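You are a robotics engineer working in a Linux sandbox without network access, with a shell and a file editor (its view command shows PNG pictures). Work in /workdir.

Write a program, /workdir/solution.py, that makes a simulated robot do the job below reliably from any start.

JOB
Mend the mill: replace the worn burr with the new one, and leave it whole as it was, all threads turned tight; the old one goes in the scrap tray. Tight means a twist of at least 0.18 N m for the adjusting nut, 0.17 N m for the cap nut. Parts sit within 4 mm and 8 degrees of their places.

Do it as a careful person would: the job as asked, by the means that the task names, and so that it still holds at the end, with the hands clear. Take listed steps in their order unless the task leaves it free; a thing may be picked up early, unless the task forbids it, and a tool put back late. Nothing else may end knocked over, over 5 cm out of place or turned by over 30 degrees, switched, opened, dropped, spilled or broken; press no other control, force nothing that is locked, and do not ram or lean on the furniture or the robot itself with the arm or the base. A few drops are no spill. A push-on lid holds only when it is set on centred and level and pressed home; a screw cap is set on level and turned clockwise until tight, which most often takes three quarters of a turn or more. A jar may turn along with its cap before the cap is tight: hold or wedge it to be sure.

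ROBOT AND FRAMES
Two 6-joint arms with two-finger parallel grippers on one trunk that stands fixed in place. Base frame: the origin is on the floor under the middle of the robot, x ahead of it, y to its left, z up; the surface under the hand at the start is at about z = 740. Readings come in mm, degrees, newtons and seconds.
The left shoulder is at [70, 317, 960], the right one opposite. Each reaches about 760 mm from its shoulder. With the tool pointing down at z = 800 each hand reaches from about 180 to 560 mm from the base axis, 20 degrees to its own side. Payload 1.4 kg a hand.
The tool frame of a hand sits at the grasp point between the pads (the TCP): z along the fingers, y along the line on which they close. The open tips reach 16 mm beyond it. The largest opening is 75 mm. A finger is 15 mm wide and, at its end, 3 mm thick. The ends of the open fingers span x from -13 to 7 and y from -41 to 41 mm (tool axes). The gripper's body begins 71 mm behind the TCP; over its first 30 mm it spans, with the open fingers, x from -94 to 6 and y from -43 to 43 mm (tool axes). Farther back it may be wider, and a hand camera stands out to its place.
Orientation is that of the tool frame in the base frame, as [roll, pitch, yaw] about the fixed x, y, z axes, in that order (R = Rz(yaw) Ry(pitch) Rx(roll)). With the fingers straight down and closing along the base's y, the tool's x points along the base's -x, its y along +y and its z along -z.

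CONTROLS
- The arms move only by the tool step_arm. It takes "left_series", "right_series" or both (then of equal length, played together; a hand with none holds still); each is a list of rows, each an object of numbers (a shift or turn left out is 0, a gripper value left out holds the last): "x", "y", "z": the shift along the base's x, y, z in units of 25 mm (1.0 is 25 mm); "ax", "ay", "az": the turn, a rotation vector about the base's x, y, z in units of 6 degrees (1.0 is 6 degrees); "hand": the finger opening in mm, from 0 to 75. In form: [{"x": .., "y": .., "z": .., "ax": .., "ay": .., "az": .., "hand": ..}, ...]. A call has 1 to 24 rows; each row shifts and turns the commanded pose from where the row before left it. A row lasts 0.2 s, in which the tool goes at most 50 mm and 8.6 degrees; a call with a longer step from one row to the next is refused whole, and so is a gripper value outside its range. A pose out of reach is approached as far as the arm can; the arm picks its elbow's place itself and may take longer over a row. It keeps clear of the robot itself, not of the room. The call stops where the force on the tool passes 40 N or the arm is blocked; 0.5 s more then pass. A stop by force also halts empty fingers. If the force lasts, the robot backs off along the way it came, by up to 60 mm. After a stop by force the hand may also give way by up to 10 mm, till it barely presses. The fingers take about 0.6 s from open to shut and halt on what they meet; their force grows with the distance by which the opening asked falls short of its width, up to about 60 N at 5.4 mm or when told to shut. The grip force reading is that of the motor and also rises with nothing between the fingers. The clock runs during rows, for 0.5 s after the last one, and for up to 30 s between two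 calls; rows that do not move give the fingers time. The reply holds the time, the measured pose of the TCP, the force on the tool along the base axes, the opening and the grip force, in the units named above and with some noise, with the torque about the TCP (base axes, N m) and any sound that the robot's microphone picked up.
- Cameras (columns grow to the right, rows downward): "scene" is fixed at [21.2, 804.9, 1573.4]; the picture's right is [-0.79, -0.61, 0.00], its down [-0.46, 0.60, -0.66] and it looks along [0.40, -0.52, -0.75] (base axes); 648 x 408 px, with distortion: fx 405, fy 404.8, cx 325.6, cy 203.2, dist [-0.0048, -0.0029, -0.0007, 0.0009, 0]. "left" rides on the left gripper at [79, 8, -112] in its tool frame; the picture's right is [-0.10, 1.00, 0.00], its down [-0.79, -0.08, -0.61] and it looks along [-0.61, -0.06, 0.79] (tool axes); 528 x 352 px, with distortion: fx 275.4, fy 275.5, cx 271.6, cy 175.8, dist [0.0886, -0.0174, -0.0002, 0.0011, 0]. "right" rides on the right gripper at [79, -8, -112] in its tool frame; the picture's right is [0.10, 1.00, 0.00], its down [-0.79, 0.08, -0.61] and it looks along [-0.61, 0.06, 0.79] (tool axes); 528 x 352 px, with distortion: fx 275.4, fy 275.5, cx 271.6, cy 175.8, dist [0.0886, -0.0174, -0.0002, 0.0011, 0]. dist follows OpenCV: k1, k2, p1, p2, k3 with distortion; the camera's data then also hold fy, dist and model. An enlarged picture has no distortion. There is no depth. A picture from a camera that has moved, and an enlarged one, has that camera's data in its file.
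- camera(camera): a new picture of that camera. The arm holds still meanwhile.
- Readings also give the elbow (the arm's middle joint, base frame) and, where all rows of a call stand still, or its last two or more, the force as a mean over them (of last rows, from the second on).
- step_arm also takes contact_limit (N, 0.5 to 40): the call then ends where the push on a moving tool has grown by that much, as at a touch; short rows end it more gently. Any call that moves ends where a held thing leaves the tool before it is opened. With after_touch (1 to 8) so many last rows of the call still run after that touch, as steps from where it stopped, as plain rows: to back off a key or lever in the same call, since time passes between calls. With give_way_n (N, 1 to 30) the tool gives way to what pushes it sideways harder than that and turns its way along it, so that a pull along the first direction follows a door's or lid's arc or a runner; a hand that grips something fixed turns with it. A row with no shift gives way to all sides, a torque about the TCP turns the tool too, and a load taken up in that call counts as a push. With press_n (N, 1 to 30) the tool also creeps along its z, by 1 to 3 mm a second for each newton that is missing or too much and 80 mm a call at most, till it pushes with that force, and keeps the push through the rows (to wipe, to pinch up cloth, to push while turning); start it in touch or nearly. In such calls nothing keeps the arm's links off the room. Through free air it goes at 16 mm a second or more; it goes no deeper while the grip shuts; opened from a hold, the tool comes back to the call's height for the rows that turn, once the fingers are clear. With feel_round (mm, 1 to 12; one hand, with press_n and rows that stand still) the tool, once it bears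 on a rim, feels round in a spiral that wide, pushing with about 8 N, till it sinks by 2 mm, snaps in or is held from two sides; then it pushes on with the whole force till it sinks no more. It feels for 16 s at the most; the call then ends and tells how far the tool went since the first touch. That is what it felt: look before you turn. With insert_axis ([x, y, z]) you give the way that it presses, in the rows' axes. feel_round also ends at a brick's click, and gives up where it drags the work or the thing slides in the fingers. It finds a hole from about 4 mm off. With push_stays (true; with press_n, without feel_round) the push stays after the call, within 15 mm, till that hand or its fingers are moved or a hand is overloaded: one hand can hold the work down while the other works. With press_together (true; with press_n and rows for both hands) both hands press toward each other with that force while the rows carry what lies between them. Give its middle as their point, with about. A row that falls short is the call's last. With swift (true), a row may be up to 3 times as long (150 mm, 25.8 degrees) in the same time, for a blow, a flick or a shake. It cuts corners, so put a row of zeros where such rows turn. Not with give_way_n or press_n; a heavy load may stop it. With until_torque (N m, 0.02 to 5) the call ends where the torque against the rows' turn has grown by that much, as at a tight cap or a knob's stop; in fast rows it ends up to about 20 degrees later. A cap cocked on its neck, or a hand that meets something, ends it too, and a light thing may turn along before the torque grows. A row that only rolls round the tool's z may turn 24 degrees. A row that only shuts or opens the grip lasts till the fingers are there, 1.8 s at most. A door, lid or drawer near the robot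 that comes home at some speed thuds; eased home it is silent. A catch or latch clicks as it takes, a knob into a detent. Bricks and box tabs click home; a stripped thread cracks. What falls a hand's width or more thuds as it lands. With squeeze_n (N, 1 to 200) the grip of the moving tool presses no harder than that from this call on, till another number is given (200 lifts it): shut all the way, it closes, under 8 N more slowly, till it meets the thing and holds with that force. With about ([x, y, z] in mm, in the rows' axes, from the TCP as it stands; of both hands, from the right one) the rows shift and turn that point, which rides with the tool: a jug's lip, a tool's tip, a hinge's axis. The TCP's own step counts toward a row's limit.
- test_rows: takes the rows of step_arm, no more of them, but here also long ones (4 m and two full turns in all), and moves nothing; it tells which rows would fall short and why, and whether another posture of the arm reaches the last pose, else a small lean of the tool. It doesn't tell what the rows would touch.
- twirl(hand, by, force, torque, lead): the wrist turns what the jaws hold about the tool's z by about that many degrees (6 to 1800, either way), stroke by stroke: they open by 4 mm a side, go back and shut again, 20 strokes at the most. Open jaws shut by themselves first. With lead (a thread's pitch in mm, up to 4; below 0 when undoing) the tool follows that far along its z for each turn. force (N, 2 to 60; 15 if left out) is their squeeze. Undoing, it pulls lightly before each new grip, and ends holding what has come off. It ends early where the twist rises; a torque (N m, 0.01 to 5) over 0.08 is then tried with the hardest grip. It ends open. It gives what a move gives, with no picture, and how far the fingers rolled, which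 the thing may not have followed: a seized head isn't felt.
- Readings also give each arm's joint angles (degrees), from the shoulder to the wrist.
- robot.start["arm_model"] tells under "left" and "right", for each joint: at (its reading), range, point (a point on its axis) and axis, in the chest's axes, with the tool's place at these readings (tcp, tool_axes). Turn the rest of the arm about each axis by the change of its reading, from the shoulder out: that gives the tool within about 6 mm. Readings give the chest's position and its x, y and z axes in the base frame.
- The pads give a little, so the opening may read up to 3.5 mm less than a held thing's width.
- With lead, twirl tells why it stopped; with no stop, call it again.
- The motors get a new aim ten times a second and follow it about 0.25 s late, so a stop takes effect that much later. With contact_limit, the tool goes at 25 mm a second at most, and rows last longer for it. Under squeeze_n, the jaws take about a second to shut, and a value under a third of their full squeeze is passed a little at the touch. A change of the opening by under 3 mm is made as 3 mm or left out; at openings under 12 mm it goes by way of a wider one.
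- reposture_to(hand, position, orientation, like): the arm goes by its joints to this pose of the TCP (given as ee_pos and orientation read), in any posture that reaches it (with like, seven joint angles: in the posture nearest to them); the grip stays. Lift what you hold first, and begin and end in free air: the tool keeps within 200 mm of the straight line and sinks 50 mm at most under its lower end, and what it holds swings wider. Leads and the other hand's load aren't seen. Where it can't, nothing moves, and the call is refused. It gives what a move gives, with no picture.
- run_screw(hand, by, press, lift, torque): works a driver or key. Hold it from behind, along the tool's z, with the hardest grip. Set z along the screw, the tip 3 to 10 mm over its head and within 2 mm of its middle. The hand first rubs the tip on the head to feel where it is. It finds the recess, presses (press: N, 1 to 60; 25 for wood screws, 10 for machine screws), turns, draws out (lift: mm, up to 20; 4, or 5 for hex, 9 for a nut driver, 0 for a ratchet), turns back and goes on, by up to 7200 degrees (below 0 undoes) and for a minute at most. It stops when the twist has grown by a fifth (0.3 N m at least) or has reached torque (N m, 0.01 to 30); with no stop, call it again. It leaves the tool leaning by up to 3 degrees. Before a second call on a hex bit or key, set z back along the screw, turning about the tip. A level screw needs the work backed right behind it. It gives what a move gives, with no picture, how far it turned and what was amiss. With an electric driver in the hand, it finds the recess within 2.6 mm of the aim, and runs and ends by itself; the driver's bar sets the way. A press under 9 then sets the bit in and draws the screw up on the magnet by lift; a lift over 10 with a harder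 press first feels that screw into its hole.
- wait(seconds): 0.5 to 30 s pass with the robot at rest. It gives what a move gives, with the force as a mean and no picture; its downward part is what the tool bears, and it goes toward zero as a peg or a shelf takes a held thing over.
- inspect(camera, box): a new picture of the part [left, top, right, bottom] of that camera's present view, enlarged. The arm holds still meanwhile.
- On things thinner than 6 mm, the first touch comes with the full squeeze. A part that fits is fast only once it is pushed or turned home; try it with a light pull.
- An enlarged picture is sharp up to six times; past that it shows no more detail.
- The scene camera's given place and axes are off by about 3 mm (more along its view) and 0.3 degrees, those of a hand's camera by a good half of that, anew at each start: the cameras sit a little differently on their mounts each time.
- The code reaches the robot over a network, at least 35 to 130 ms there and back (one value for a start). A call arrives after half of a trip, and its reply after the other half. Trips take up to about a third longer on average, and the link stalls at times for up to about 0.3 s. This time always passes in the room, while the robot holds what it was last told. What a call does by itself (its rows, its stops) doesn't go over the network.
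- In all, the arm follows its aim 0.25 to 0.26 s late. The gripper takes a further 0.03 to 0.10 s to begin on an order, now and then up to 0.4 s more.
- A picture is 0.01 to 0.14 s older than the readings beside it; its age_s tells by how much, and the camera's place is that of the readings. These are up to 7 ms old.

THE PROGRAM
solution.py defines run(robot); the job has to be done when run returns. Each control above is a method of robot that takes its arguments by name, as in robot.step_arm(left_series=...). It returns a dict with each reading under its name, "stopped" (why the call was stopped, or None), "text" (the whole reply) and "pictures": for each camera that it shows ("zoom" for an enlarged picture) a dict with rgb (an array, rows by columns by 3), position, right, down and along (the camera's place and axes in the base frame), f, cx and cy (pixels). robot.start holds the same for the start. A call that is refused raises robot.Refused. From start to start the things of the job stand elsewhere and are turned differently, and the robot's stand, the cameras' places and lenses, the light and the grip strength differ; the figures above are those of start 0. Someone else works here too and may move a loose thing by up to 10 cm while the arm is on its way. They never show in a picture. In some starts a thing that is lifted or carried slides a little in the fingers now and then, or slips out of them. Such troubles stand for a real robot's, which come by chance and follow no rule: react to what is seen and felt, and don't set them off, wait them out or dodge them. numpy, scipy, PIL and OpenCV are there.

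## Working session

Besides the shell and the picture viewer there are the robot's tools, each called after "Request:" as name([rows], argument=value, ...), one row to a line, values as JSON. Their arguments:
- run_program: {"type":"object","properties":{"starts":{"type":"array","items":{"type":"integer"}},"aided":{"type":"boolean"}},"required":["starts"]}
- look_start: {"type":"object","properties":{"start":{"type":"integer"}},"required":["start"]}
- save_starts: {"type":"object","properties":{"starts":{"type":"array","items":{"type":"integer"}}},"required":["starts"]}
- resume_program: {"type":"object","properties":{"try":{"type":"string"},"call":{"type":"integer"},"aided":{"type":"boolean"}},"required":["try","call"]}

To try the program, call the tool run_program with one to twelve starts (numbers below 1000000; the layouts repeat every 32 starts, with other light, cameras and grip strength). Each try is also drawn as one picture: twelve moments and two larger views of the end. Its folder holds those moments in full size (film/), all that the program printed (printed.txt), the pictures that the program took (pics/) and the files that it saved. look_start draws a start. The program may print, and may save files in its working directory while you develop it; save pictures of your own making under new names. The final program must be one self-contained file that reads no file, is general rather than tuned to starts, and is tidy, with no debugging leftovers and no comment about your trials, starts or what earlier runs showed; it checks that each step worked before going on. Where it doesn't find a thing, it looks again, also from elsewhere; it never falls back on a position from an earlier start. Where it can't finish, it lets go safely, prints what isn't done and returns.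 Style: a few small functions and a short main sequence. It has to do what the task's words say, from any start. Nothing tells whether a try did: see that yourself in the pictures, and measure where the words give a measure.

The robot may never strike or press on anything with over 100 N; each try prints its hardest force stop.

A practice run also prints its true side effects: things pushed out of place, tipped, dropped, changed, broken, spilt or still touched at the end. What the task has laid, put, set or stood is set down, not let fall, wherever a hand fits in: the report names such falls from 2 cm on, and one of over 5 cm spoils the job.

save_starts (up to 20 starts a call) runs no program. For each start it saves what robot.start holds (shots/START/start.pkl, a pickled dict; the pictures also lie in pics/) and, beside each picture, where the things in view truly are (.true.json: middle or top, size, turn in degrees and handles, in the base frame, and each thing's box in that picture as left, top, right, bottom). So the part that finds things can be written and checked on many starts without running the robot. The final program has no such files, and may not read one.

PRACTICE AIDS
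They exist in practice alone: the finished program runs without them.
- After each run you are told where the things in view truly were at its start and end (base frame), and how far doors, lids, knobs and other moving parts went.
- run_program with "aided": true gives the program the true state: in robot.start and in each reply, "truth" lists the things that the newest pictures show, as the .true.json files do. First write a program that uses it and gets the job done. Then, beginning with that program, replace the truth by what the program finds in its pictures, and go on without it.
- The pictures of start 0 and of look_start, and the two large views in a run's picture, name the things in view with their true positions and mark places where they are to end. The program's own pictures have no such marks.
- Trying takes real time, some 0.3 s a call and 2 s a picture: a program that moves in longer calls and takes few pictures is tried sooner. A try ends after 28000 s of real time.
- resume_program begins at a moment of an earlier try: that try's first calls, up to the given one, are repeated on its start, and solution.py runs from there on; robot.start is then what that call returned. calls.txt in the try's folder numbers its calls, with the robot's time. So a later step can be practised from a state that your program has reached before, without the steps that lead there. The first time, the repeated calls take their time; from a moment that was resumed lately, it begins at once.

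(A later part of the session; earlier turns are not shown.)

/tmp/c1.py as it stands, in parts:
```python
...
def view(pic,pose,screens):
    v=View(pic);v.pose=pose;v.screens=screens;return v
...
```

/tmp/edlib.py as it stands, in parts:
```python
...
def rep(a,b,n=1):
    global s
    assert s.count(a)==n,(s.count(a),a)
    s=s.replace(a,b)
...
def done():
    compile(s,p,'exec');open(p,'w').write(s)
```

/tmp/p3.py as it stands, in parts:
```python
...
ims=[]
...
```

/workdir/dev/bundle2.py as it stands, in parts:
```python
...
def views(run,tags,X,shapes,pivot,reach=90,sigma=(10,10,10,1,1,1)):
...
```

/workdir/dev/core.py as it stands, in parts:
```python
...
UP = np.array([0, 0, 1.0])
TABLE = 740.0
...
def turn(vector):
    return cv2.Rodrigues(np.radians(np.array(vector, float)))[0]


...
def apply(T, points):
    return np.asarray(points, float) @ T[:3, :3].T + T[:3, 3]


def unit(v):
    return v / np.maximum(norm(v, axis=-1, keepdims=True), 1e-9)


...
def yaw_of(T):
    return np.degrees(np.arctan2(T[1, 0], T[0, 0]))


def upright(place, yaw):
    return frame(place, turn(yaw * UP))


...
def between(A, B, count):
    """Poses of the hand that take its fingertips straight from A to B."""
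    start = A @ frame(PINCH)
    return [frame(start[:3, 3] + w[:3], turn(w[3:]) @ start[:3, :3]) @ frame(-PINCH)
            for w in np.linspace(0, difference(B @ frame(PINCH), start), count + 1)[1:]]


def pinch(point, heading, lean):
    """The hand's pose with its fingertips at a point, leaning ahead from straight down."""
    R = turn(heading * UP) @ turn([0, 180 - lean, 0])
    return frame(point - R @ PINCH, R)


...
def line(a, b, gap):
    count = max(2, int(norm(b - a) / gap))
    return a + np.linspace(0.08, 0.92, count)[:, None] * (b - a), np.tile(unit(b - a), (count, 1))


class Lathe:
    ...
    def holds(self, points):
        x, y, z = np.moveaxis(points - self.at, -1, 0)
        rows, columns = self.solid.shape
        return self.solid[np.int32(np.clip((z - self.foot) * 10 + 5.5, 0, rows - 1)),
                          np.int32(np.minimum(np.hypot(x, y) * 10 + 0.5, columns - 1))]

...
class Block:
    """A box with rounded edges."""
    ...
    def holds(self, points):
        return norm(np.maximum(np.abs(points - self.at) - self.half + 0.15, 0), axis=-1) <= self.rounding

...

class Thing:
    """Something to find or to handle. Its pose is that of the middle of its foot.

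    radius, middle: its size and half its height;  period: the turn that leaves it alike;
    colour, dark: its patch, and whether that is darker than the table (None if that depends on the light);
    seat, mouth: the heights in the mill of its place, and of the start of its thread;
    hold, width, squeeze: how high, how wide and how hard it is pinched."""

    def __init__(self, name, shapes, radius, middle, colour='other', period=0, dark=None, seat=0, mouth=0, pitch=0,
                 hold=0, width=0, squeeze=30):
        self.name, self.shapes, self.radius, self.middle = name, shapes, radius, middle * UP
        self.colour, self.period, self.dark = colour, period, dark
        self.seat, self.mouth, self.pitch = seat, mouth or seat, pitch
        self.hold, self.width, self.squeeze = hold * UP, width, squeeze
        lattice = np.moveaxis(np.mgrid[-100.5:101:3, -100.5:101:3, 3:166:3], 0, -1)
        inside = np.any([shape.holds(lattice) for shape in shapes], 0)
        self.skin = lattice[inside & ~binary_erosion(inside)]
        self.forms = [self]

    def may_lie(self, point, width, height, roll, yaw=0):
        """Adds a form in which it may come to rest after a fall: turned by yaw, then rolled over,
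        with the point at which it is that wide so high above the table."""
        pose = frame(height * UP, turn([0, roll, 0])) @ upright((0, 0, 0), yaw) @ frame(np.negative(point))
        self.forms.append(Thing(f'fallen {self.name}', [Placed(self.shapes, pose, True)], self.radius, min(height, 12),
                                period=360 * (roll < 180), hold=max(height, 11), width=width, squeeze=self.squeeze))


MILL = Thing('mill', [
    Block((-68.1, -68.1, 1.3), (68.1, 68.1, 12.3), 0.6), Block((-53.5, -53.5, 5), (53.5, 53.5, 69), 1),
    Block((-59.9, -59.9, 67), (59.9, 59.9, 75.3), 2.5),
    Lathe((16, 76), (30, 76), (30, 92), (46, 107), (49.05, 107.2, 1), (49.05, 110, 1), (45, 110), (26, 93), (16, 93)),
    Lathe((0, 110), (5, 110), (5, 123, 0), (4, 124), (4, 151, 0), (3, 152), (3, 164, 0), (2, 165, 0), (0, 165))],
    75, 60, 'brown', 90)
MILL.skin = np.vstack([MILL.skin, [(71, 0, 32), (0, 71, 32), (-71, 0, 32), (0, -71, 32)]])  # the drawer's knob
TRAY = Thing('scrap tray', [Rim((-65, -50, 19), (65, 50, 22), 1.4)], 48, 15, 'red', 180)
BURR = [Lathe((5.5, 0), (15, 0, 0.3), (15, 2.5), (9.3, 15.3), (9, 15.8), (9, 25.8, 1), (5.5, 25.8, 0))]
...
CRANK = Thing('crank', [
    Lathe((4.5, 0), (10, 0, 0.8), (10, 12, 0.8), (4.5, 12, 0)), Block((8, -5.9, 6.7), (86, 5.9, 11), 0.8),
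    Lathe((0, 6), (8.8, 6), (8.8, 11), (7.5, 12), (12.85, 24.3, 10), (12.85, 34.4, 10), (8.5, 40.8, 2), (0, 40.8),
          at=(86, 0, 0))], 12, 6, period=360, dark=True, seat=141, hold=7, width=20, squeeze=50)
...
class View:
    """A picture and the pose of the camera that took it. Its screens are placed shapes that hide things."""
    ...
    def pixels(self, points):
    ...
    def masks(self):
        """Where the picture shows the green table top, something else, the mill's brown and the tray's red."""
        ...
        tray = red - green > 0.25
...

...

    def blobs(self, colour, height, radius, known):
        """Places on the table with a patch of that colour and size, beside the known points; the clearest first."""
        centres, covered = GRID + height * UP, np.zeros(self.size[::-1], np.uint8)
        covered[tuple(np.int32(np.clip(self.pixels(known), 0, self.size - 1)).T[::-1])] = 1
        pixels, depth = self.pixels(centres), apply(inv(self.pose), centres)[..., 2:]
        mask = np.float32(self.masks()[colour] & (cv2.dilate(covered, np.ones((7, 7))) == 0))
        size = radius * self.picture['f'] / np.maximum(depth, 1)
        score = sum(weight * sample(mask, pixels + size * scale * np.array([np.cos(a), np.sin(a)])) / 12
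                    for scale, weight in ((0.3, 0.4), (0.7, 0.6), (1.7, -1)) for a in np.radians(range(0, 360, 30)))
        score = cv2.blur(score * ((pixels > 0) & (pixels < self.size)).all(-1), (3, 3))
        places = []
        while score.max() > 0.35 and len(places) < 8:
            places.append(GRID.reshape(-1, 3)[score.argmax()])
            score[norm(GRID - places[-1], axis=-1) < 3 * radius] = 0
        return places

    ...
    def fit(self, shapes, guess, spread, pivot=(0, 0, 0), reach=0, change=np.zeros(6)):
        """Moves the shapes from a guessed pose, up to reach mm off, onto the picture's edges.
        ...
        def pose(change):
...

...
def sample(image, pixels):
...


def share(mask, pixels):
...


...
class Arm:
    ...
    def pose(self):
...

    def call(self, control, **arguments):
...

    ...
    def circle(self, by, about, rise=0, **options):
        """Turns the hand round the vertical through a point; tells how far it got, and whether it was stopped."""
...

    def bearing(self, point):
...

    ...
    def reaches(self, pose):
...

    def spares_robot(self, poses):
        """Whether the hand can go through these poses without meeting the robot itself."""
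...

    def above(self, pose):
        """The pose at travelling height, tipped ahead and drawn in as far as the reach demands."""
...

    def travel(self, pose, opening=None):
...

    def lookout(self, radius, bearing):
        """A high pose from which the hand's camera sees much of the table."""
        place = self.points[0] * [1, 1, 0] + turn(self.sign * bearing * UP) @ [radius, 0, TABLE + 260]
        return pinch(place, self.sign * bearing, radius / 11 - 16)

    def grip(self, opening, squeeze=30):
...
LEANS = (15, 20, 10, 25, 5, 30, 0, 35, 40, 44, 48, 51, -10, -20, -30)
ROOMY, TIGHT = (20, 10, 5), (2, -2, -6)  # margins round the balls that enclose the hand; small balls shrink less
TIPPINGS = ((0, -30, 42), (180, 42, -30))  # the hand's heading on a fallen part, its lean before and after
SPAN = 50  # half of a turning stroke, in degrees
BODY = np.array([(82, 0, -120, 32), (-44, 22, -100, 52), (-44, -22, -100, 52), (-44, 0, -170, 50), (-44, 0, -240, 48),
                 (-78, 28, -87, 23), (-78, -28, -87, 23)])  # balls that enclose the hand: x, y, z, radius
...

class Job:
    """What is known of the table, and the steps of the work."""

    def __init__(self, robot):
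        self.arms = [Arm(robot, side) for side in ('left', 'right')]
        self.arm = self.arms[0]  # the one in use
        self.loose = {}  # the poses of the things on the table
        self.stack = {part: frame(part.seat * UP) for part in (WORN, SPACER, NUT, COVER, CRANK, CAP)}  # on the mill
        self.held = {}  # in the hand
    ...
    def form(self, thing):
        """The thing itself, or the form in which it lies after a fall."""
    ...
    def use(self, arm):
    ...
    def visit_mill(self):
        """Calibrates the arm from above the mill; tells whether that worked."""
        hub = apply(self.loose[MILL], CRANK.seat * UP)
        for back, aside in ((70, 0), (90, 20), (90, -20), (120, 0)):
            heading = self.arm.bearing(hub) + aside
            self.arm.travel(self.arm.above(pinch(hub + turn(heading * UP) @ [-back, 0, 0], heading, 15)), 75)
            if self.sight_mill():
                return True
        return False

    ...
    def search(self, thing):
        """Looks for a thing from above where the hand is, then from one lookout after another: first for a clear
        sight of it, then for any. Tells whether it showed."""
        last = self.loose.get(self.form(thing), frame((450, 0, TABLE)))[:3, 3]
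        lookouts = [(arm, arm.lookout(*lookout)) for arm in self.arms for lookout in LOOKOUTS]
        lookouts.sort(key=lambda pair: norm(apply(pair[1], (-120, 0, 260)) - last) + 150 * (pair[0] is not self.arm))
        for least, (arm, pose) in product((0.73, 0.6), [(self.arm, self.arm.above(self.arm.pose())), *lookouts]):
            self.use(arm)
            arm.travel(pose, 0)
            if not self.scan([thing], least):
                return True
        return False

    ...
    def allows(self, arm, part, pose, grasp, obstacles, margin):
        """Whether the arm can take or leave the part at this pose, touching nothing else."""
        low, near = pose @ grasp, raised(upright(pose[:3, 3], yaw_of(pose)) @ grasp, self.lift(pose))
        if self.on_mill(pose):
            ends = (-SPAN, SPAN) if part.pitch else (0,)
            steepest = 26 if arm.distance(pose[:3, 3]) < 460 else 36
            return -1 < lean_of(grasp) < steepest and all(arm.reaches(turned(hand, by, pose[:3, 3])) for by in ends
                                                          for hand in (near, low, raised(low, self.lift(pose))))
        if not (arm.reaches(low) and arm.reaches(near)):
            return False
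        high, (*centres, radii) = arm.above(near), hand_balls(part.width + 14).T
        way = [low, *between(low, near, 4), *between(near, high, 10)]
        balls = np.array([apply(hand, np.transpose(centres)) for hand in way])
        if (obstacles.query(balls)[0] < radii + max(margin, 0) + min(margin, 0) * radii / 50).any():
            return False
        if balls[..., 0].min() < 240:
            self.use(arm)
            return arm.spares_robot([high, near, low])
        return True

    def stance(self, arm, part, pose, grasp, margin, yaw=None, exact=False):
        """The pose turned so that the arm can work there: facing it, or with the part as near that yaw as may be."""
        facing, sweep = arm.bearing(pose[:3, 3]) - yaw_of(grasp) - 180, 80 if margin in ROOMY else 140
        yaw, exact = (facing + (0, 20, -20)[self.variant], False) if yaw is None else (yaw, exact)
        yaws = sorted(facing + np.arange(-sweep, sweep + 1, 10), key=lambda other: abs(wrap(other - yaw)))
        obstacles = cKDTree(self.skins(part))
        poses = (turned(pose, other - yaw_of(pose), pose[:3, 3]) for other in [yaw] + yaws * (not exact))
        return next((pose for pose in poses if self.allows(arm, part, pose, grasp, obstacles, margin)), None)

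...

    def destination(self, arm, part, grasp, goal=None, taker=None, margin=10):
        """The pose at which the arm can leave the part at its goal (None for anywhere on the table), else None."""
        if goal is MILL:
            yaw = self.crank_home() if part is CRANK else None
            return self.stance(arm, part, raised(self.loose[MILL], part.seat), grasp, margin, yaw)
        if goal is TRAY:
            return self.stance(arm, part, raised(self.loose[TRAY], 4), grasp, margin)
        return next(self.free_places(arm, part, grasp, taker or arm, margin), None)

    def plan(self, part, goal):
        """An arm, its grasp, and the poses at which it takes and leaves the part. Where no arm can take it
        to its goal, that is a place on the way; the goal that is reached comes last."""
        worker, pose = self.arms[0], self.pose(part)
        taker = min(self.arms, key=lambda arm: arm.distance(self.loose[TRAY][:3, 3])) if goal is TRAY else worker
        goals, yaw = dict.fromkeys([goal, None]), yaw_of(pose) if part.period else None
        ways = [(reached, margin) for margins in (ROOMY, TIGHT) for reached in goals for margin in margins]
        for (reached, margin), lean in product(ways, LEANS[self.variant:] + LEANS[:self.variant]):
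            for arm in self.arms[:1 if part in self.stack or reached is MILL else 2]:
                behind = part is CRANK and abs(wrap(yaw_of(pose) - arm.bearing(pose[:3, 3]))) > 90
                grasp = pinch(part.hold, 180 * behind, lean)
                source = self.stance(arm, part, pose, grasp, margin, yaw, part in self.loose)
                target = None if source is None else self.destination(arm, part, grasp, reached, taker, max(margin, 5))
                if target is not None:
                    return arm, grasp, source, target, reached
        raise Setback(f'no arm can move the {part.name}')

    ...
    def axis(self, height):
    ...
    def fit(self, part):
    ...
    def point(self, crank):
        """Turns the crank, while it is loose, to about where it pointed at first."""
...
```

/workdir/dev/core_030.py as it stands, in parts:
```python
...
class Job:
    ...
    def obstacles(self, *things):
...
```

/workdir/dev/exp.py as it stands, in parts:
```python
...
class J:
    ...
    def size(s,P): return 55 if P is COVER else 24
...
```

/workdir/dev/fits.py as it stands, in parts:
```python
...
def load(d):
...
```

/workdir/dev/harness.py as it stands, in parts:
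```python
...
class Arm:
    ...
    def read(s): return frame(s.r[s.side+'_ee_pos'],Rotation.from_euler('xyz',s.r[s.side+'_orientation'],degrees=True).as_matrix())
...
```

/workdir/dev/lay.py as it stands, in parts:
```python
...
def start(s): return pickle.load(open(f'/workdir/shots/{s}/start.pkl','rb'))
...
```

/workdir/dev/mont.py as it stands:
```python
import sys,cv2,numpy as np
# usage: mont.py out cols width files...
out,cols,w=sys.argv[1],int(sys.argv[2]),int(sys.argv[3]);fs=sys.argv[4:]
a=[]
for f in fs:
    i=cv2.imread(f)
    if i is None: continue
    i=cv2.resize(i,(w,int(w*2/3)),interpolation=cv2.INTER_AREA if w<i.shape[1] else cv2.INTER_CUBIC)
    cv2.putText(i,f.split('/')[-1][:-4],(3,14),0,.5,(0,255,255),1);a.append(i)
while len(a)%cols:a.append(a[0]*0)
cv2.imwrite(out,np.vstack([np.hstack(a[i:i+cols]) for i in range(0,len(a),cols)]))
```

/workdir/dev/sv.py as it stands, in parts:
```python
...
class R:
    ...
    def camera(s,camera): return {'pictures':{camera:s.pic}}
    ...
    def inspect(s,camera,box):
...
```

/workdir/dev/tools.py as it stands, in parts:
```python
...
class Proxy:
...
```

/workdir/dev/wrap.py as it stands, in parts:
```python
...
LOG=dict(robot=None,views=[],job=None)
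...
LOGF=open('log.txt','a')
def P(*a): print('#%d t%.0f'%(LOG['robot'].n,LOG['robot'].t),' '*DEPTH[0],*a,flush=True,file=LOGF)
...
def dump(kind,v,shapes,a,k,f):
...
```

```bash
cd /workdir; R=runs/045_start215; ls $R | head -80 | tr '\n' ' '; tail -22 $R/log.txt | cut -c1-330; tail -16 $R/steps.txt | sed 's/  */ /g' | cut -c1-170; python3 dev/mont.py /tmp/m.png 3 530 $R/a.png $R/s40.png $R/s0.png $R/g40.png $R/g32.png $R/g0.png
```

```text
a.png calls.txt film film.png fits.pkl g0.png g28.png g32.png g36.png g40.png log.txt pics printed.txt s0.png s28.png s32.png s36.png s40.png solution.py steps.txt v0000_000_gripF.jpg v0000_001_gripF.jpg v0016_002_mill.jpg v0017_003_millC.jpg v0021_004_millC.jpg v0025_005_millC.jpg v0025_006_millC.jpg v0030_007_millC.jpg v0030_008_millC.jpg v0035_009_millC.jpg v0035_010_millC.jpg v0040_011_millC.jpg v0040_012_millC.jpg v0049_013_mill.jpg v0050_014_mill.jpg v0051_015_millC.jpg v0055_016_millC.jpg v0059_017_millC.jpg v0059_018_millC.jpg v0064_019_millC.jpg v0069_020_millC.jpg v0074_021_millC.jpg v0074_022_millC.jpg v0079_023_millC.jpg v0083_024_nut.jpg v0088_025_nut.jpg #51 t1280   see millC q0.67 [-0.8  0.7  3.  -0.6 -0.6 -3.2] n 337
#55 t1288   see millC q0.83 [ 6.6 -8.6  0.2  0.2  1.9 -0.7] n 397
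#59 t1291  see millC q0.61 [-2.5  0.8  0.7  0.  -0.9 -0. ] n 335
#59 t1291  see millC q0.61 [-2.5  0.8  0.7  0.  -0.9 -0. ] n 335
#64 t1297  see millC q0.70 [-2.7  6.6 -2.5  1.1 -3.3 -0.9] n 246
#69 t1302  see millC q0.67 [ -3.1 -10.2  -6.   -2.2   1.    1.5] n 404
#74 t1307  see millC q0.95 [ 4.1 -9.3 -6.4 -1.9  0.4 -0.3] n 61
#74 t1307  see millC q0.95 [ 4.1 -9.3 -6.4 -1.9  0.4 -0.3] n 61
#75 t1307  BUILT [('mill', '[471. 212. 740.]y-174t0'), ('scrap tray', '[ 540. -110.  740.]y-90t0'), ('worn burr', '[ 540. -116.  740.]y115t0'), ('adjusting nut', '[448. 305. 740.]y31t0'), ('cover', '[362.  28. 740.]y155t0'), ('crank', '[367.5 520.7 740. ]y-143t0'), ('cap nut', '[403. 410. 740.]y-61t0')] [array([ 0.9, -0.6,  0.4,
#79 t1312  see millC q0.85 [ 5.4  2.2  2.4  0.3  0.8 -0.9] n 403
#79 t1312  plan adjusting nut mill
#79 t1312  => (left, [-5.5  0.  17. ]y180t25, [448. 305. 740.]y-71t0, [471. 212. 853.]y-13t0, mill)
#83 t1320  see nut q0.98 [-3.7 -4.8 -2.4  0.   0.2  0. ] n 169
#88 t1325  see nut q0.98 [ 1.4 -0.8  0.2  0.4  0.4  0. ] n 229
#88 t1325  approached [440.3 308.8 765. ]y110t26 F [-0.7  2.5  0.1] [-0.42 -0.08 -0.09] w 46.1 0.3 ('adjusting nut', ([448.0, 305.0, 745.0], 31.0, 0, [740.0, 750.0])) ('coffee mill', ([471.0, 212.0, 822.0], -174.0, 0, [740.0, 905.0]))
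#93 t1329  there [440.1 312.1 767.2]y109t24 F [0.7 4.4 5.5] [-0.74 -0.1  -0.21] w 46.1 1.1
#97 t1330  grip 40 [438.5 311.3 766.8]y110t24 F [-0.4  4.5  5.6] [-0.76 -0.1  -0.24] w 41.4 0.6 ('adjusting nut', ([448.0, 305.0, 745.0], 31.0, 0, [740.0, 750.0])) ('coffee mill', ([471.0, 212.0, 822.0], -174.0, 0, [740.0, 905.0]))
#101 t1331  grip 36 [436.2 310.9 766.8]y109t24 F [-1.7  4.8  6. ] [-0.9  -0.29 -0.22] w 36.4 1.4 ('adjusting nut', ([448.0, 305.0, 745.0], 31.0, 0, [740.0, 750.0])) ('coffee mill', ([471.0, 212.0, 822.0], -174.0, 0, [740.0, 905.0]))
#105 t1332  grip 32 [434.5 310.7 766.8]y110t24 F [-1.5  4.3  6.1] [-0.79 -0.22 -0.26] w 32.8 1.3 ('adjusting nut', ([448.0, 305.0, 745.0], 31.0, 0, [740.0, 750.0])) ('coffee mill', ([471.0, 212.0, 822.0], -174.0, 0, [740.0, 905.0]))
#109 t1334  grip 28 [432.7 310.  766.8]y109t24 F [-2.4  3.9  6.7] [-0.85 -0.45 -0.27] w 28.1 2.1 ('adjusting nut', ([448.0, 305.0, 745.0], 31.0, 0, [740.0, 750.0])) ('coffee mill', ([471.0, 212.0, 822.0], -174.0, 0, [740.0, 905.0]))
#113 t1336  grip 0 [429.2 311.9 768.5]y109t23 F [-2.9  3.5  7.8] [-0.86 -0.4  -0.23] w 0.0 2.6 ('adjusting nut', ([448.0, 305.0, 745.0], 31.0, 0, [740.0, 750.0])) ('coffee mill', ([472.0, 212.0, 822.0], -175.0, 0, [740.0, 905.0]))
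#114 t1338  END real 105s
80 1316 l 1 [ 0. -0. 0.5 -0. -0. -0. ] -> [411.2 230.6 978.3] [178.7 15.6 162.9] [-1.6 -1. -2.8] [-0.02 -0.08 0.08] 74.9
81 1318 l 9 [ 45.7 76. -0.8 -6.4 -8. -57.2] -> [455.5 306. 978.3] [177.4 24.9 104.8] [-4.1 -1.8 -2.3] [ 0. -0.05 0.06] 46.1
82 1320 l 8 [ 0.6 0.5 -179.4 -0.4 -0.1 0.3] -> [459.3 306.7 801.1] [177.2 25.3 104.8] [-0.2 0.4 1.8] [0.02 0.06 0.02] 46.1
84 1322 l 2 [ -9.2 1.9 -24.6 0.1 0.2 0.2] -> [451. 308. 776.4] [177.6 25.3 105.3] [ 0.2 -0.9 0.9] [ 0.01 0.05 -0.01] 46.1
85 1323 l 4 [ -0.9 0.3 -19.8 0.2 -0.1 -0.1] -> [450.2 307.4 766.6] [177.5 26.5 105.3] [-2.1 0.1 6.7] [-0.34 0.03 -0.04] 46.1
86 1324 l 2 [-0.1 0.7 -8. 1. 0.2 -0.1] -> [450.6 305.2 764.9] [177.6 26.8 105. ] [-2. 2.3 11.4] [-0.64 -0.07 -0.24] 46.4
87 1325 l 2 [ 0.6 -3.7 16.3 0. 0. 0. ] -> [449.8 305.6 767.3] [177.6 26.3 105.2] [-0.7 2.5 0.1] [-0.42 -0.08 -0.09] 46.1
91 1327 l 2 [ -0.3 1.5 -10.2 1.6 -0.3 -0. ] -> [450. 305.8 766. ] [177.7 26. 105.4] [-2.2 3.7 8.1] [-1. -0.32 -0.25] 46.4
92 1328 l 2 [-0.2 0.6 -7.3 1.1 -0.3 -0.1] -> [450.1 305.5 765.5] [177.6 26. 105.3] [-1.6 5.8 12. ] [-1.34 -0.28 -0.31] 46.4
93 1329 l 2 [ 0.5 -1.6 16. 0. 0. 0. ] -> [449.9 308.2 769.2] [177. 24.2 105. ] [0.7 4.4 5.5] [-0.74 -0.1 -0.21] 46.1
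94 1330 l 1 [0. 0. 0. 0. 0. 0.] -> [448. 307.9 768.8] [177.2 24.2 105.2] [-0.4 4.5 5.6] [-0.76 -0.1 -0.24] 41.4
98 1331 l 1 [0. 0. 0. 0. 0. 0.] -> [446. 307.2 768.7] [177.7 24. 105.2] [-1.7 4.8 6. ] [-0.9 -0.29 -0.22] 36.4
102 1332 l 1 [0. 0. 0. 0. 0. 0.] -> [444.1 306.8 769. ] [178. 24. 105.2] [-1.5 4.3 6.1] [-0.79 -0.22 -0.26] 32.8
106 1334 l 1 [0. 0. 0. 0. 0. 0.] -> [442.3 306.5 768.8] [178.4 24. 105.2] [-2.4 3.9 6.7] [-0.85 -0.45 -0.27] 28.1
110 1336 l 1 [0. 0. 0. 0. 0. 0.] -> [438.9 308.1 770.3] [178.7 23.3 105. ] [-2.9 3.5 7.8] [-0.86 -0.4 -0.23] 0.0
114 1338 l 1 [0. 0. 0. 0. 0. 0.] -> [455.7 312.8 772.4] [174.7 22.7 104.4] [-2.6 4.1 4.8] [-0.64 -0.02 -0.14] 46.1
```

View /tmp/m.png

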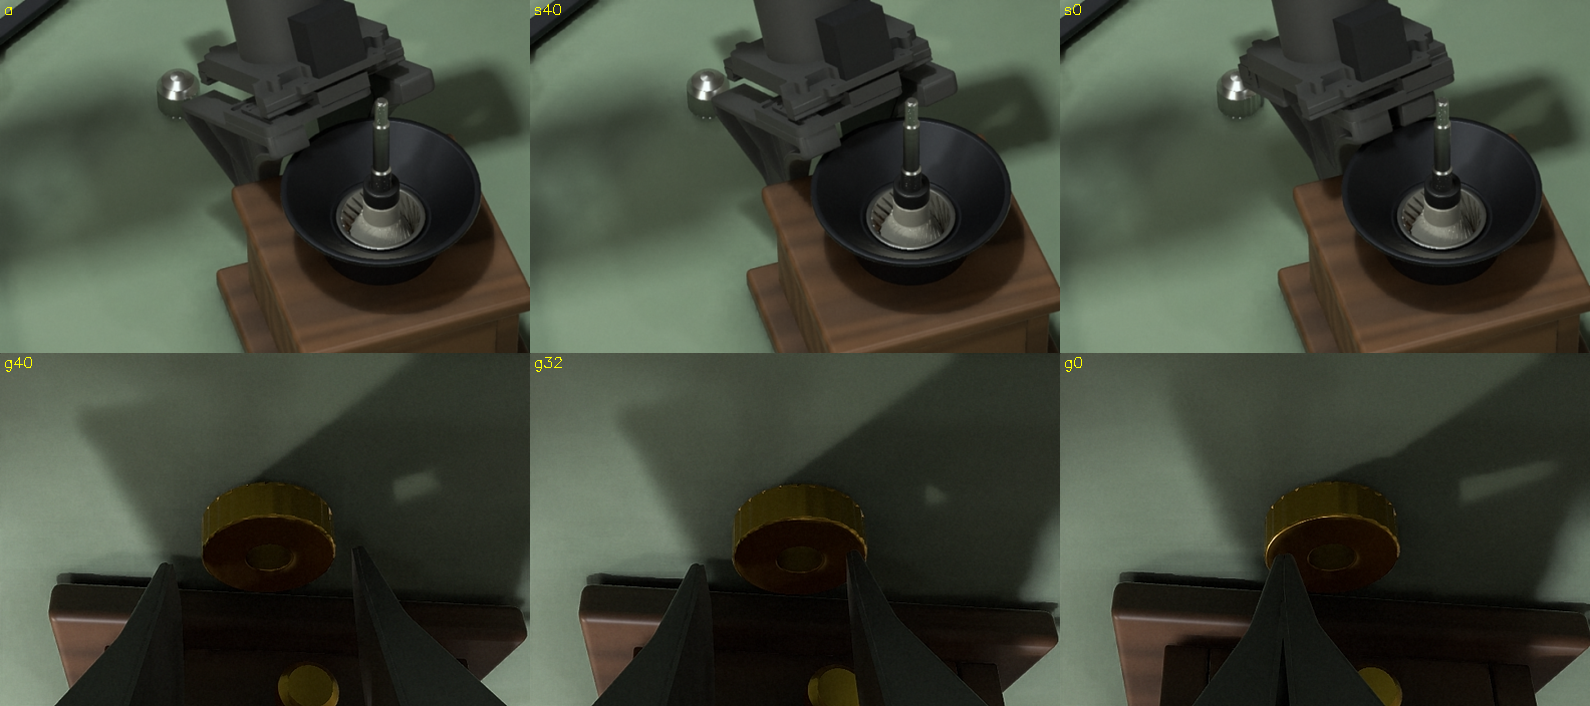

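```bash
cd /workdir; cat > solution.py <<'E'
import sys;sys.path.insert(0,'/workdir/dev')
from scene import *
@guarded
def run(robot):
    R=LOG['robot']=Proxy(robot);R.out=LOGF
    A=Arm(R,'left');cam=np.array(R.start['pictures']['scene']['position'])
    A.travel(A.lookout(*REST),46)
    p=np.array([470,420,1080.]);s=unit(p-cam);z=unit(np.array([1,0.2,-0.2])-s*(s@np.array([1,0.2,-0.2])));out=[]
    for name,y in(('sideA',s),('sideB',-s),('frontA',np.cross(z,s)),('frontB',-np.cross(z,s))):
        Rm=np.array([np.cross(y,z),y,z]).T
        try: A.call('reposture_to',hand='left',position=p.tolist(),orientation=Rotation.from_matrix(Rm).as_euler('xyz',degrees=True).tolist())
        except Setback as e: P(name,e);continue
        for w in(46,75,0):
            A.grip(w)
            pic=R.camera(camera='scene')['pictures']['scene'];v=View(pic);c=apply(A.read,(-20,0,-100));u=v.pixels(c);k=170*pic['f']/norm(c-cam)
            zm=R.inspect(camera='scene',box=np.int32([u[0]-1.3*k,u[1]-k,u[0]+1.3*k,u[1]+k]).tolist())['pictures']['zoom']
            cv2.imwrite(f'{name}{w}.png',zm['rgb'][:,:,::-1]);out.append((name,w,zm,A.read.copy()))
    pickle.dump(out,open('views.pkl','wb'))
E
```

```text
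(no output)
```

Request:
run_program(starts=[0], aided=true)

```text
start 0: the program ran to its end; ended at 19 s after 25 calls; force stops 0; side effects: none; picture: runs/046_start0/film.png
truly, at the start (base frame, mm): coffee mill middle [532.0, 335.0, 822.0], turned -116.0 degrees; grounds drawer middle [518.0, 341.0, 772.0], turned -116.0 degrees; burr middle [497.0, 75.0, 753.0], turned -159.0 degrees; copper hopper cover middle [532.0, 335.0, 865.0], turned -116.0 degrees; crank handle middle [513.0, 294.0, 901.0], turned -116.0 degrees; cap nut middle [532.0, 335.0, 903.0], turned -116.0 degrees; scrap top [540.0, -60.0, 744.0], turned -90.0 degrees; scrap tray middle [540.0, -60.0, 751.0], turned -90.0 degrees
truly, at the end (base frame, mm): coffee mill middle [532.0, 335.0, 822.0], turned -116.0 degrees; grounds drawer middle [518.0, 341.0, 772.0], turned -116.0 degrees; copper hopper cover middle [532.0, 335.0, 865.0], turned -116.0 degrees; crank handle middle [513.0, 294.0, 901.0], turned -116.0 degrees; cap nut middle [532.0, 335.0, 903.0], turned -116.0 degrees; scrap top [540.0, -60.0, 744.0], turned -90.0 degrees; scrap tray middle [540.0, -60.0, 751.0], turned -90.0 degrees
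```

```bash
cd /workdir; R=runs/046_start0; cat $R/log.txt | cut -c1-200; ls $R/*.png; cat > /tmp/hv.py <<'E'
import sys;sys.path.insert(0,'/workdir/dev')
from core import *;import pickle
out=pickle.load(open('/workdir/runs/046_start0/views.pkl','rb'));ims=[]
for name,w,zm,T in out:
    if w!=46: continue
    v=View(zm);k=3
    a,b=np.meshgrid(np.arange(-130,130,1/k),np.arange(-260,40,1/k))
    pts=np.stack([a,0*a,b],-1) if 'side' in name else np.stack([0*a-40,a,b],-1)
    im=sample(np.float32(zm['rgb'][:,:,::-1]),v.pixels(apply(T,pts)));im=np.uint8(255*(im/255)**.6)
    for g in range(-120,130,20):
        cv2.line(im,((g+130)*k,0),((g+130)*k,im.shape[0]),(0,255,255) if g else (0,0,255),1);cv2.putText(im,str(g),((g+130)*k+2,12),0,.4,(255,255,255))
    for g in range(-240,40,20):
        cv2.line(im,(0,(g+260)*k),(im.shape[1],(g+260)*k),(0,255,255) if g else (0,0,255),1);cv2.putText(im,str(g),(2,(g+260)*k-2),0,.4,(255,255,255))
    ims.append(im)
cv2.imwrite('/tmp/m.png',np.hstack(ims))
E
python3 /tmp/hv.py
```

```text
#3 t4  sideA it found no way there; nothing moved
#23 t18  frontB it found no way there; nothing moved
#23 t18  END real 16s
runs/046_start0/film.png
runs/046_start0/frontA0.png
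runs/046_start0/frontA46.png
runs/046_start0/frontA75.png
runs/046_start0/sideB0.png
runs/046_start0/sideB46.png
runs/046_start0/sideB75.png
```

View /tmp/m.png

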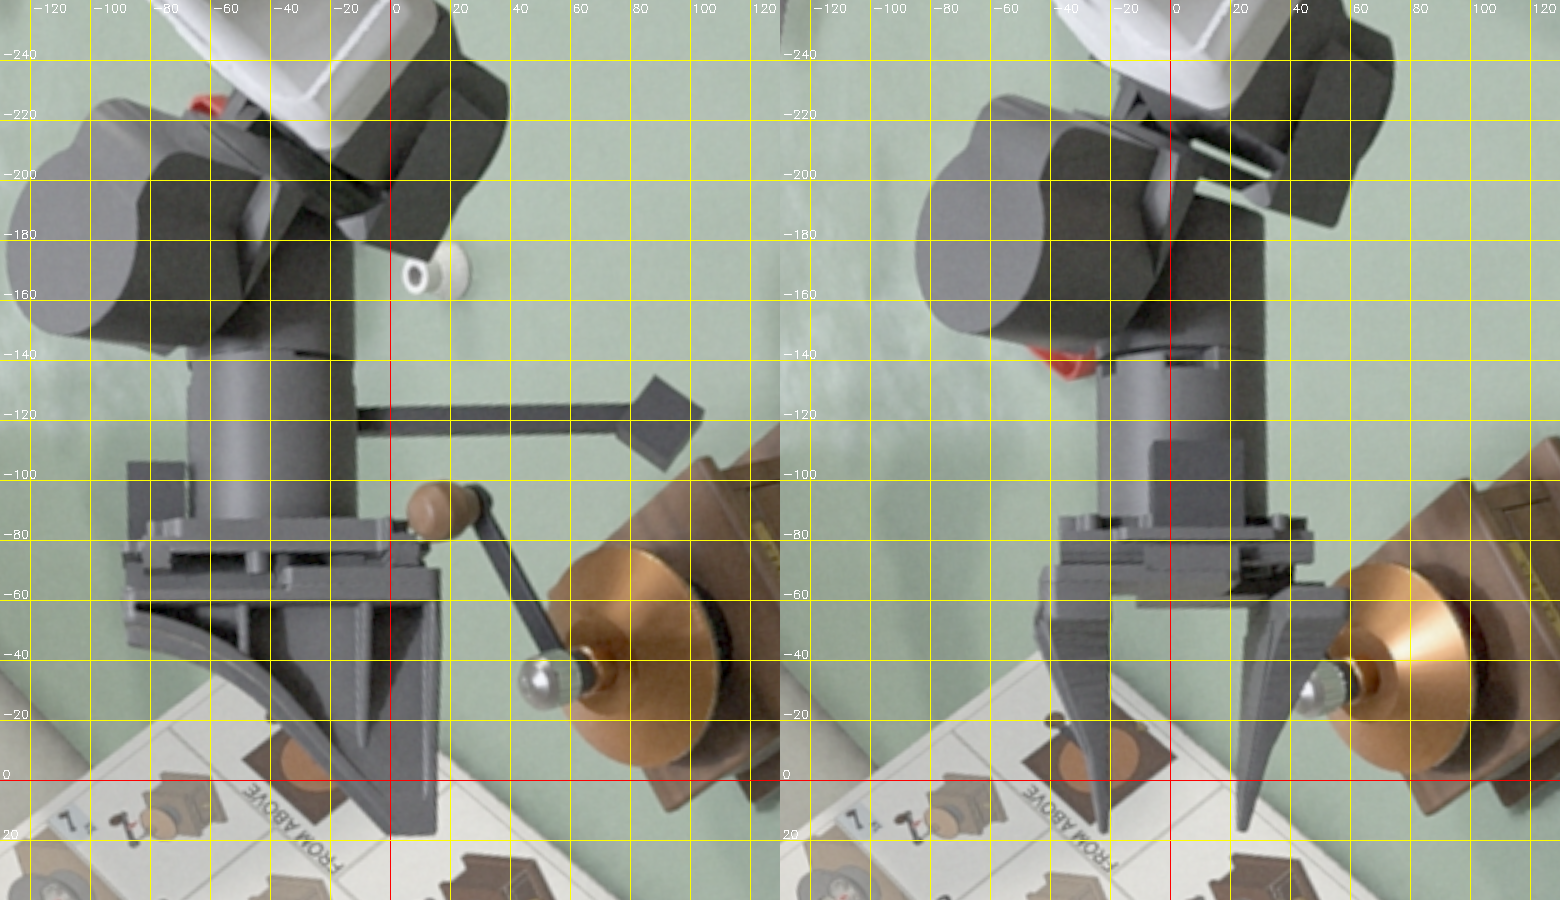

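```bash
cd /workdir; cat /tmp/edlib.py; cat /tmp/p1.py; echo ------; cat /tmp/p3.py; cat > /tmp/kn.py <<'E'
import sys;sys.path.insert(0,'/workdir/dev')
import core;from core import *;import pickle
f=open('/workdir/runs/045_start215/fits.pkl','rb');ims=[]
while True:
    try: kind,name,n,pic,pose,screens,shapes,a,k,fit,tr=pickle.load(f)
    except EOFError: break
    if name=='mill' and kind=='refine' and fit[1]>0.66 and fit[2]>200:
        v=View(pic);v.pose=pose;T=fit[0];c=apply(T,(0,-70,32));u=v.pixels(c)
        if not (40<u[0]<v.size[0]-40 and 40<u[1]<v.size[1]-40): continue
        K=4;im=cv2.resize(pic['rgb'][:,:,::-1],None,fx=K,fy=K,interpolation=cv2.INTER_CUBIC);im=np.uint8(255*(im/255)**.6)
        for y,col in((-68,(255,0,0)),(-75,(0,0,255))):
            for t in np.radians(range(0,360,20)):
                p=v.pixels(apply(T,(7*np.cos(t),y,32+7*np.sin(t))));cv2.circle(im,tuple(np.int32((p+.5)*K)),2,col,-1)
        x,y=np.int32(u*K);ims.append(im[y-160:y+160,x-160:x+160])
cv2.imwrite('/tmp/m.png',np.hstack(ims[:5]))
E
python3 /tmp/kn.py
```

```text
p='/workdir/dev/core.py';s=open(p).read()
def rep(a,b,n=1):
    global s
    assert s.count(a)==n,(s.count(a),a)
    s=s.replace(a,b)
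def between(a,b,new):
    global s
    i=s.index(a);j=s.index(b,i) if b else len(s);s=s[:i]+new+s[j:]
def done():
    compile(s,p,'exec');open(p,'w').write(s)
import sys,os,pickle,time;sys.path.insert(0,'/workdir/dev');os.chdir('/tmp')
from core import *
np.set_printoptions(precision=1,suppress=True,linewidth=200)
class R:
    def __init__(s,k): s.start=pickle.load(open(f'/workdir/shots/{k}/start.pkl','rb'))
    def test_rows(s,**k): return {}
def mk(k,mill,yaw,stack):
    j=Job(R(k));j.use=lambda a:None
    for a in j.arms: a.spares_robot=lambda p:True
    j.loose[MILL]=upright((*mill,TABLE),yaw);j.stack={p:frame(p.seat*UP) for p in stack}
    if CRANK in j.stack: j.stack[CRANK]=j.stack[CRANK]@SAG
    j.bare[:]=(GRID[...,0]>300)&(GRID[...,0]<700)&(abs(GRID[...,1])<500);j.crank_yaw=0
    j.arms.sort(key=lambda a:a.distance(j.axis(0)))
    return j
def clearance(j,arm,part,src,grasp):
    ob=cKDTree(j.solids(part));low=src@grasp;near=raised(low,40);high=arm.above(near)
    balls=np.array([apply(h,HAND[:,:3]) for h in [low,*between(low,near,2),*between(near,high,8)]])
    return (ob.query(balls)[0]-HAND[:,3]).min(0)
if __name__=='__main__':
    j=mk(12,(488,140),-169,(NEW,SPACER,NUT,COVER,CRANK))
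    for d in((0,0),(0,4),(-4,0)):
      j.loose[CAP]=upright((420+d[0],212+d[1],TABLE),0)
      t=time.time();arm,grasp,src,tg,reached=j.plan(CAP,MILL)
      print(arm.side,lean_of(grasp).round(),wrap(yaw_of(src@grasp)+180).round(),reached and reached.name,clearance(j,arm,CAP,src,grasp),time.time()-t)
    j.loose[CAP]=upright((420,212,TABLE),0)
    for h in(-90,-79,-70,-60):
      for lean in(15,25,35,45):
        src=upright((420,212,TABLE),h);g=pinch(CAP.hold,0,lean);print(h,lean,j.arms[0].reaches(src@g),clearance(j,j.arms[0],CAP,src,g))
------
import sys,os,glob,re;sys.path.insert(0,'/workdir/dev');os.chdir('/tmp')
from wrap import *
import wrap as W
class R:
    n=0;all=0;t=0;truth={}
    def test_rows(s,**k): return {}
LOG['robot']=R()
THINGS[:]=[f for f in THINGS if f not in CAP.forms[2:4]]
ims=[]
for run in sorted(glob.glob('/workdir/runs/03[56]_*'))[::2]:
    ck=re.search(r'CHECKPOINT (\d+) remove cap',open(run+'/log.txt').read())[1]
    j=restore(f'{run}/ck{ck}.pkl');j.variant=0;j.use=lambda a:None
    for arm in j.arms: arm.spares_robot=lambda p:True
    room=4*cv2.distanceTransform(cv2.medianBlur(np.uint8(j.bare),5),cv2.DIST_L2,5);out=[]
    for part in (CAP,CRANK,COVER,NUT,SPACER,WORN):
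        arm,g,src,tg,reached=j.plan(part,TRAY if part is WORN else None);j.note(part,tg,j.loose)
        if reached is None: out.append('%d/%d/%d'%(sample(room,(tg[None,None,:2,3]-GRID[0,0,:2])/4)[0,0],norm((tg-j.loose[MILL])[:2,3]),arm.distance(tg[:3,3])))
    im=np.uint8(j.bare)[...,None]*np.uint8([60,110,60])
    for t in j.loose:
        p=np.int32((apply(j.loose[t],t.skin)[:,:2]-GRID[0,0,:2])/4);p=p[(p>=0).all(1)&(p<j.bare.shape[::-1]).all(1)];im[p[:,1],p[:,0]]=(255,255,255) if t not in(MILL,TRAY) else (40,90,200)
    ims.append(np.ascontiguousarray(im.transpose(1,0,2)[::-1,::-1]))
    del j.loose[WORN];r=[]
    for part in (NEW,SPACER,NUT,COVER,CRANK,CAP):
        arm,g,src,tg,reached=j.plan(part,MILL);r.append('%d%s'%(round(lean_of(g)),'' if reached else '!'));j.note(part,raised(j.loose[MILL],part.seat),j.stack)
    print(os.path.basename(run),*out,'|',*r,flush=True)
cv2.imwrite('/tmp/m.png',np.vstack([np.hstack(ims[i:i+4]) for i in range(0,12,4)]))
```

View /tmp/m.png

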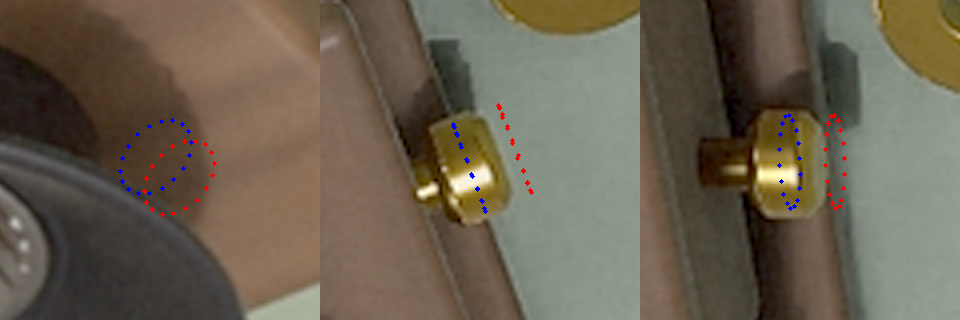

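```bash
cd /workdir; cp dev/core.py dev/core_043.py; python3 - <<'E'
exec(open('/tmp/edlib.py').read())
rep('''        lattice = np.moveaxis(np.mgrid[-100.5:101:3, -100.5:101:3, 3:166:3], 0, -1)
        inside = np.any([shape.holds(lattice) for shape in shapes], 0)
        self.skin = lattice[inside & ~binary_erosion(inside)]
        self.forms = [self]
''','''        self.skin, self.forms = skin_of(shapes), [self]
''')
rep('''class Thing:
''','''def skin_of(shapes):
    """Points all over the surface of some shapes."""
    lattice = np.moveaxis(np.mgrid[-100.5:101:3, -100.5:101:3, 3:166:3], 0, -1)
    inside = np.any([shape.holds(lattice) for shape in shapes], 0)
    return lattice[inside & ~binary_erosion(inside)]


class Thing:
''')
between("MILL.skin = np.vstack","TRAY = Thing",'''KNOBS = [Block((-73, -8, 24), (73, 8, 40), 1), Block((-8, -73, 24), (8, 73, 40), 1)]  # the drawer's, on any side
MILL.skin = skin_of(MILL.shapes + KNOBS)
''')
between("ROOMY, TIGHT =","TIPPINGS =",'''ROOMY, TIGHT = (20, 13), (12, 8, 5, 3)  # margins between the hand and what it must not touch
''')
between("BODY = np.array","class Job:",'''BODY = np.array([(82, 0, -120, 22), (40, 0, -120, 12), (-44, 0, -115, 40), (-44, 0, -180, 60), (-44, 0, -240, 48),
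                 *product((-74, -44, -14), (-21, 21), [-80], [24])])  # balls that enclose the hand: x, y, z, radius
BLADE = np.array([(6, 23, -88), (6, 23, -45), (6, 8, -11), (6, 3, 16), (-8, 3, 16), (-28, 7, -4), (-47, 14, -25),
                  (-67, 20, -39), (-94, 23, -47), (-94, 23, -88)])  # round a finger: x, thickness, z


def clears(obstacles, hands, width, margin):
    """Whether the hand, holding something that wide or opened round it, keeps off the obstacles at all these poses."""
    x, thickness, z = np.vstack([line(a, b, 3.5)[0] for a, b in zip(BLADE, BLADE[1:])]).T
    fingers = np.vstack([np.c_[x, side * (width / 2 + outward * (thickness + 7)), z]
                         for side in (1, -1) for outward in (0, 0.5, 1)])
    return all(np.isinf(obstacles.query(apply(hand, fingers), distance_upper_bound=margin)[0]).all()
               and (obstacles.query(apply(hand, BODY[:, :3]))[0] > BODY[:, 3] + margin).all() for hand in hands)


''')
between("        if not (arm.reaches(low) and arm.reaches(near)):","    def stance",'''        if not (clears(obstacles, [low], part.width, margin) and arm.reaches(low) and arm.reaches(near)):
            return False
        high = arm.above(near)
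        way = [*between(low, near, 4), *between(near, high, 10)]
        if not clears(obstacles, way, part.width, margin):
            return False
        if min(apply(hand, BODY[:, :3])[:, 0].min() for hand in [low, *way]) < 240:
            self.use(arm)
            return arm.spares_robot([high, near, low])
        return True

''')
rep('''        ways = [(reached, margin) for margins in (ROOMY, TIGHT) for reached in goals for margin in margins]
''','''        ways = [*product(goals, ROOMY), *((reached, margin) for margin in TIGHT for reached in goals)]
''')
rep("max(margin, 5)","max(margin, 8)",2)
rep("def destination(self, arm, part, grasp, goal=None, taker=None, margin=10):","def destination(self, arm, part, grasp, goal=None, taker=None, margin=ROOMY[-1]):")
# search: first look drawn back
rep('''    def lookout(self, radius, bearing):''','''    def overlook(self, point, back, aside, lean):
        """A high pose from which the hand's camera looks down on a point."""
        heading = self.bearing(point) + aside
        return self.above(pinch(point + turn(heading * UP) @ [-back, 0, 0], heading, lean))

    def lookout(self, radius, bearing):''')
rep('''        hub = apply(self.loose[MILL], CRANK.seat * UP)
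        for back, aside in ((70, 0), (90, 20), (90, -20), (120, 0)):
            heading = self.arm.bearing(hub) + aside
            self.arm.travel(self.arm.above(pinch(hub + turn(heading * UP) @ [-back, 0, 0], heading, 15)), 75)
''','''        for back, aside in ((70, 0), (90, 20), (90, -20), (120, 0)):
            self.arm.travel(self.arm.overlook(self.axis(CRANK.seat), back, aside, 15), 75)
''')
rep('''Looks for a thing from above where the hand is, then''','''Looks for a thing from above where it was last, then''')
rep('''[(self.arm, self.arm.above(self.arm.pose())), *lookouts]''','''[(self.arm, self.arm.overlook(last, 70, 0, 5)), *lookouts]''')
done()
E
grep -n "def spot" -A 26 dev/core.py
```

```text
756:    def spot(self, thing, wide, best=0.65):
757-        """The form and the pose of a thing that shows on the table in a wide view, if its fit is better than best."""
758-        hidden, small, spotted = [thing, *self.stack] if thing is MILL else thing.forms, thing.colour == 'other', None
759-        spread = give((20, 20, 4), 0.5, 10) if self.arm.calibrated else give(25, 4, 10)
760-        known = self.skins(*hidden) if small else np.empty((0, 3))
761-        for place in wide.blobs(thing.colour, thing.middle[2], thing.radius, known):
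762-            middle = place + thing.middle
763-            if best > 0.82 or (small and not wide.shows(middle[None])[0]) or thing.dark == (not wide.is_dark(middle)):
764-                continue
765-            radius = 12 + max(1.8 * thing.radius, thing.skin[:, 0].max())
766-            view = self.look(middle, radius, *hidden)
767-            if small:
768-                view.screens.clear()
769-            for form in thing.forms:
770-                guesses = [upright(place, yaw) for yaw in range(0, form.period or 1, 12)]
771-                fit = view.recognise(self.mill_shapes() if thing is MILL else form.shapes, guesses, spread, form.middle,
772-                                     6 + 0.5 * thing.radius)
773-                if fit.quality > best + 0.03 * (form is not thing) and fit.count > min(35 + 1.5 * thing.radius, 115):
774-                    eye = view.pose[:3, 3]
775-                    sight = apply(fit.pose, form.middle) - eye
776-                    depth = (TABLE + form.middle[2] - eye[2]) / sight[2] if self.arm.calibrated else 1
777-                    best, spotted = fit.quality, (form, upright(eye + depth * sight - form.middle, yaw_of(fit.pose)))
778-        return spotted
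779-
780-    def get_bearings(self):
781-        """Calibrates the arm on the mill, from a lookout and then from near by. The first arm places the mill."""
782-        arm, first = self.arm, MILL not in self.loose
```

```bash
cd /workdir; python3 - <<'E'
exec(open('/tmp/edlib.py').read())
rep('''    def blobs(self, colour''','''    def stands_free(self, point, radius):
        """Whether a good share of what shows on a ring round a point is table or tray, unlike round a drawing."""
        ring = [point + self.pose[:3, :3] @ turn(angle * UP) @ [radius, 0, 0] for angle in range(0, 360, 10)]
        return share(self.masks()['other'], self.pixels(ring)) < 0.65

    def blobs(self, colour''')
rep('''                if fit.quality > best + 0.03 * (form is not thing) and fit.count > min(35 + 1.5 * thing.radius, 115):
                    eye = view.pose[:3, 3]
                    sight = apply(fit.pose, form.middle) - eye
                    depth = (TABLE + form.middle[2] - eye[2]) / sight[2] if self.arm.calibrated else 1
                    best, spotted = fit.quality, (form, upright(eye + depth * sight - form.middle, yaw_of(fit.pose)))
''','''                eye, centre = view.pose[:3, 3], apply(fit.pose, form.middle)
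                if fit.quality > best + 0.03 * (form is not thing) and fit.count > min(35 + 1.5 * thing.radius, 115) \\
                        and (not small or view.stands_free(centre, 1.5 * thing.radius + 4)):
                    depth = (TABLE + form.middle[2] - eye[2]) / (centre - eye)[2] if self.arm.calibrated else 1
                    foot = eye + depth * (centre - eye) - form.middle
                    best, spotted = fit.quality, (form, upright(foot, yaw_of(fit.pose)))
''')
done()
E
cat > /tmp/rg.py <<'E'
import sys,glob;sys.path.insert(0,'/workdir/dev')
import core;from core import *;import pickle
R={'burr':15,'spacer':10,'nut':16,'cover':45,'crank':12,'cap':13};res=[];ims=[]
for p in sorted(glob.glob('/workdir/runs/0[34]*/fits.pkl')):
  f=open(p,'rb')
  while True:
    try: kind,name,n,pic,pose,screens,shapes,a,k,fit,tr=pickle.load(f)
    except Exception: break
    base=name.rstrip('0123456789')
    if kind=='recognise' and base in R and len(a)==4 and abs(a[3]-(6+.5*R[base]))<1e-6 and a[1][0,0]>300 and fit[1]>0.6 and fit[2]>35+1.5*R[base]:
        v=View(pic);v.pose=pose;c=apply(fit[0],a[2]);r=1.5*R[base]+4
        ring=[c+v.pose[:3,:3]@turn(t*UP)@[r,0,0] for t in range(0,360,10)];s=share(v.masks()['other'],v.pixels(ring));res.append(s)
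        if s>0.3 and (p,n) not in [i[0] for i in ims]:
            im=pic['rgb'][:,:,::-1].copy()
            for u in v.pixels(ring): cv2.circle(im,tuple(np.int32(u)),2,(0,0,255),-1)
            im=cv2.resize(im,(264,176));cv2.putText(im,f'{name} q{fit[1]:.2f} s{s:.2f}',(2,14),0,.5,(0,255,255));ims.append(((p,n),im,s))
print(len(res),np.histogram(res,np.arange(0,1.11,.1))[0],len(ims))
ims=[i[1] for i in sorted(ims,key=lambda i:-i[2])][:36]
while len(ims)%6: ims.append(ims[0]*0)
cv2.imwrite('/tmp/m.png',np.vstack([np.hstack(ims[i:i+6]) for i in range(0,len(ims),6)]))
E
time python3 /tmp/rg.py
```

```text
375 [255  42  31  38   2   5   0   1   1   0   0] 31
real	0m41.555s
user	0m6.448s
sys	0m3.164s
```

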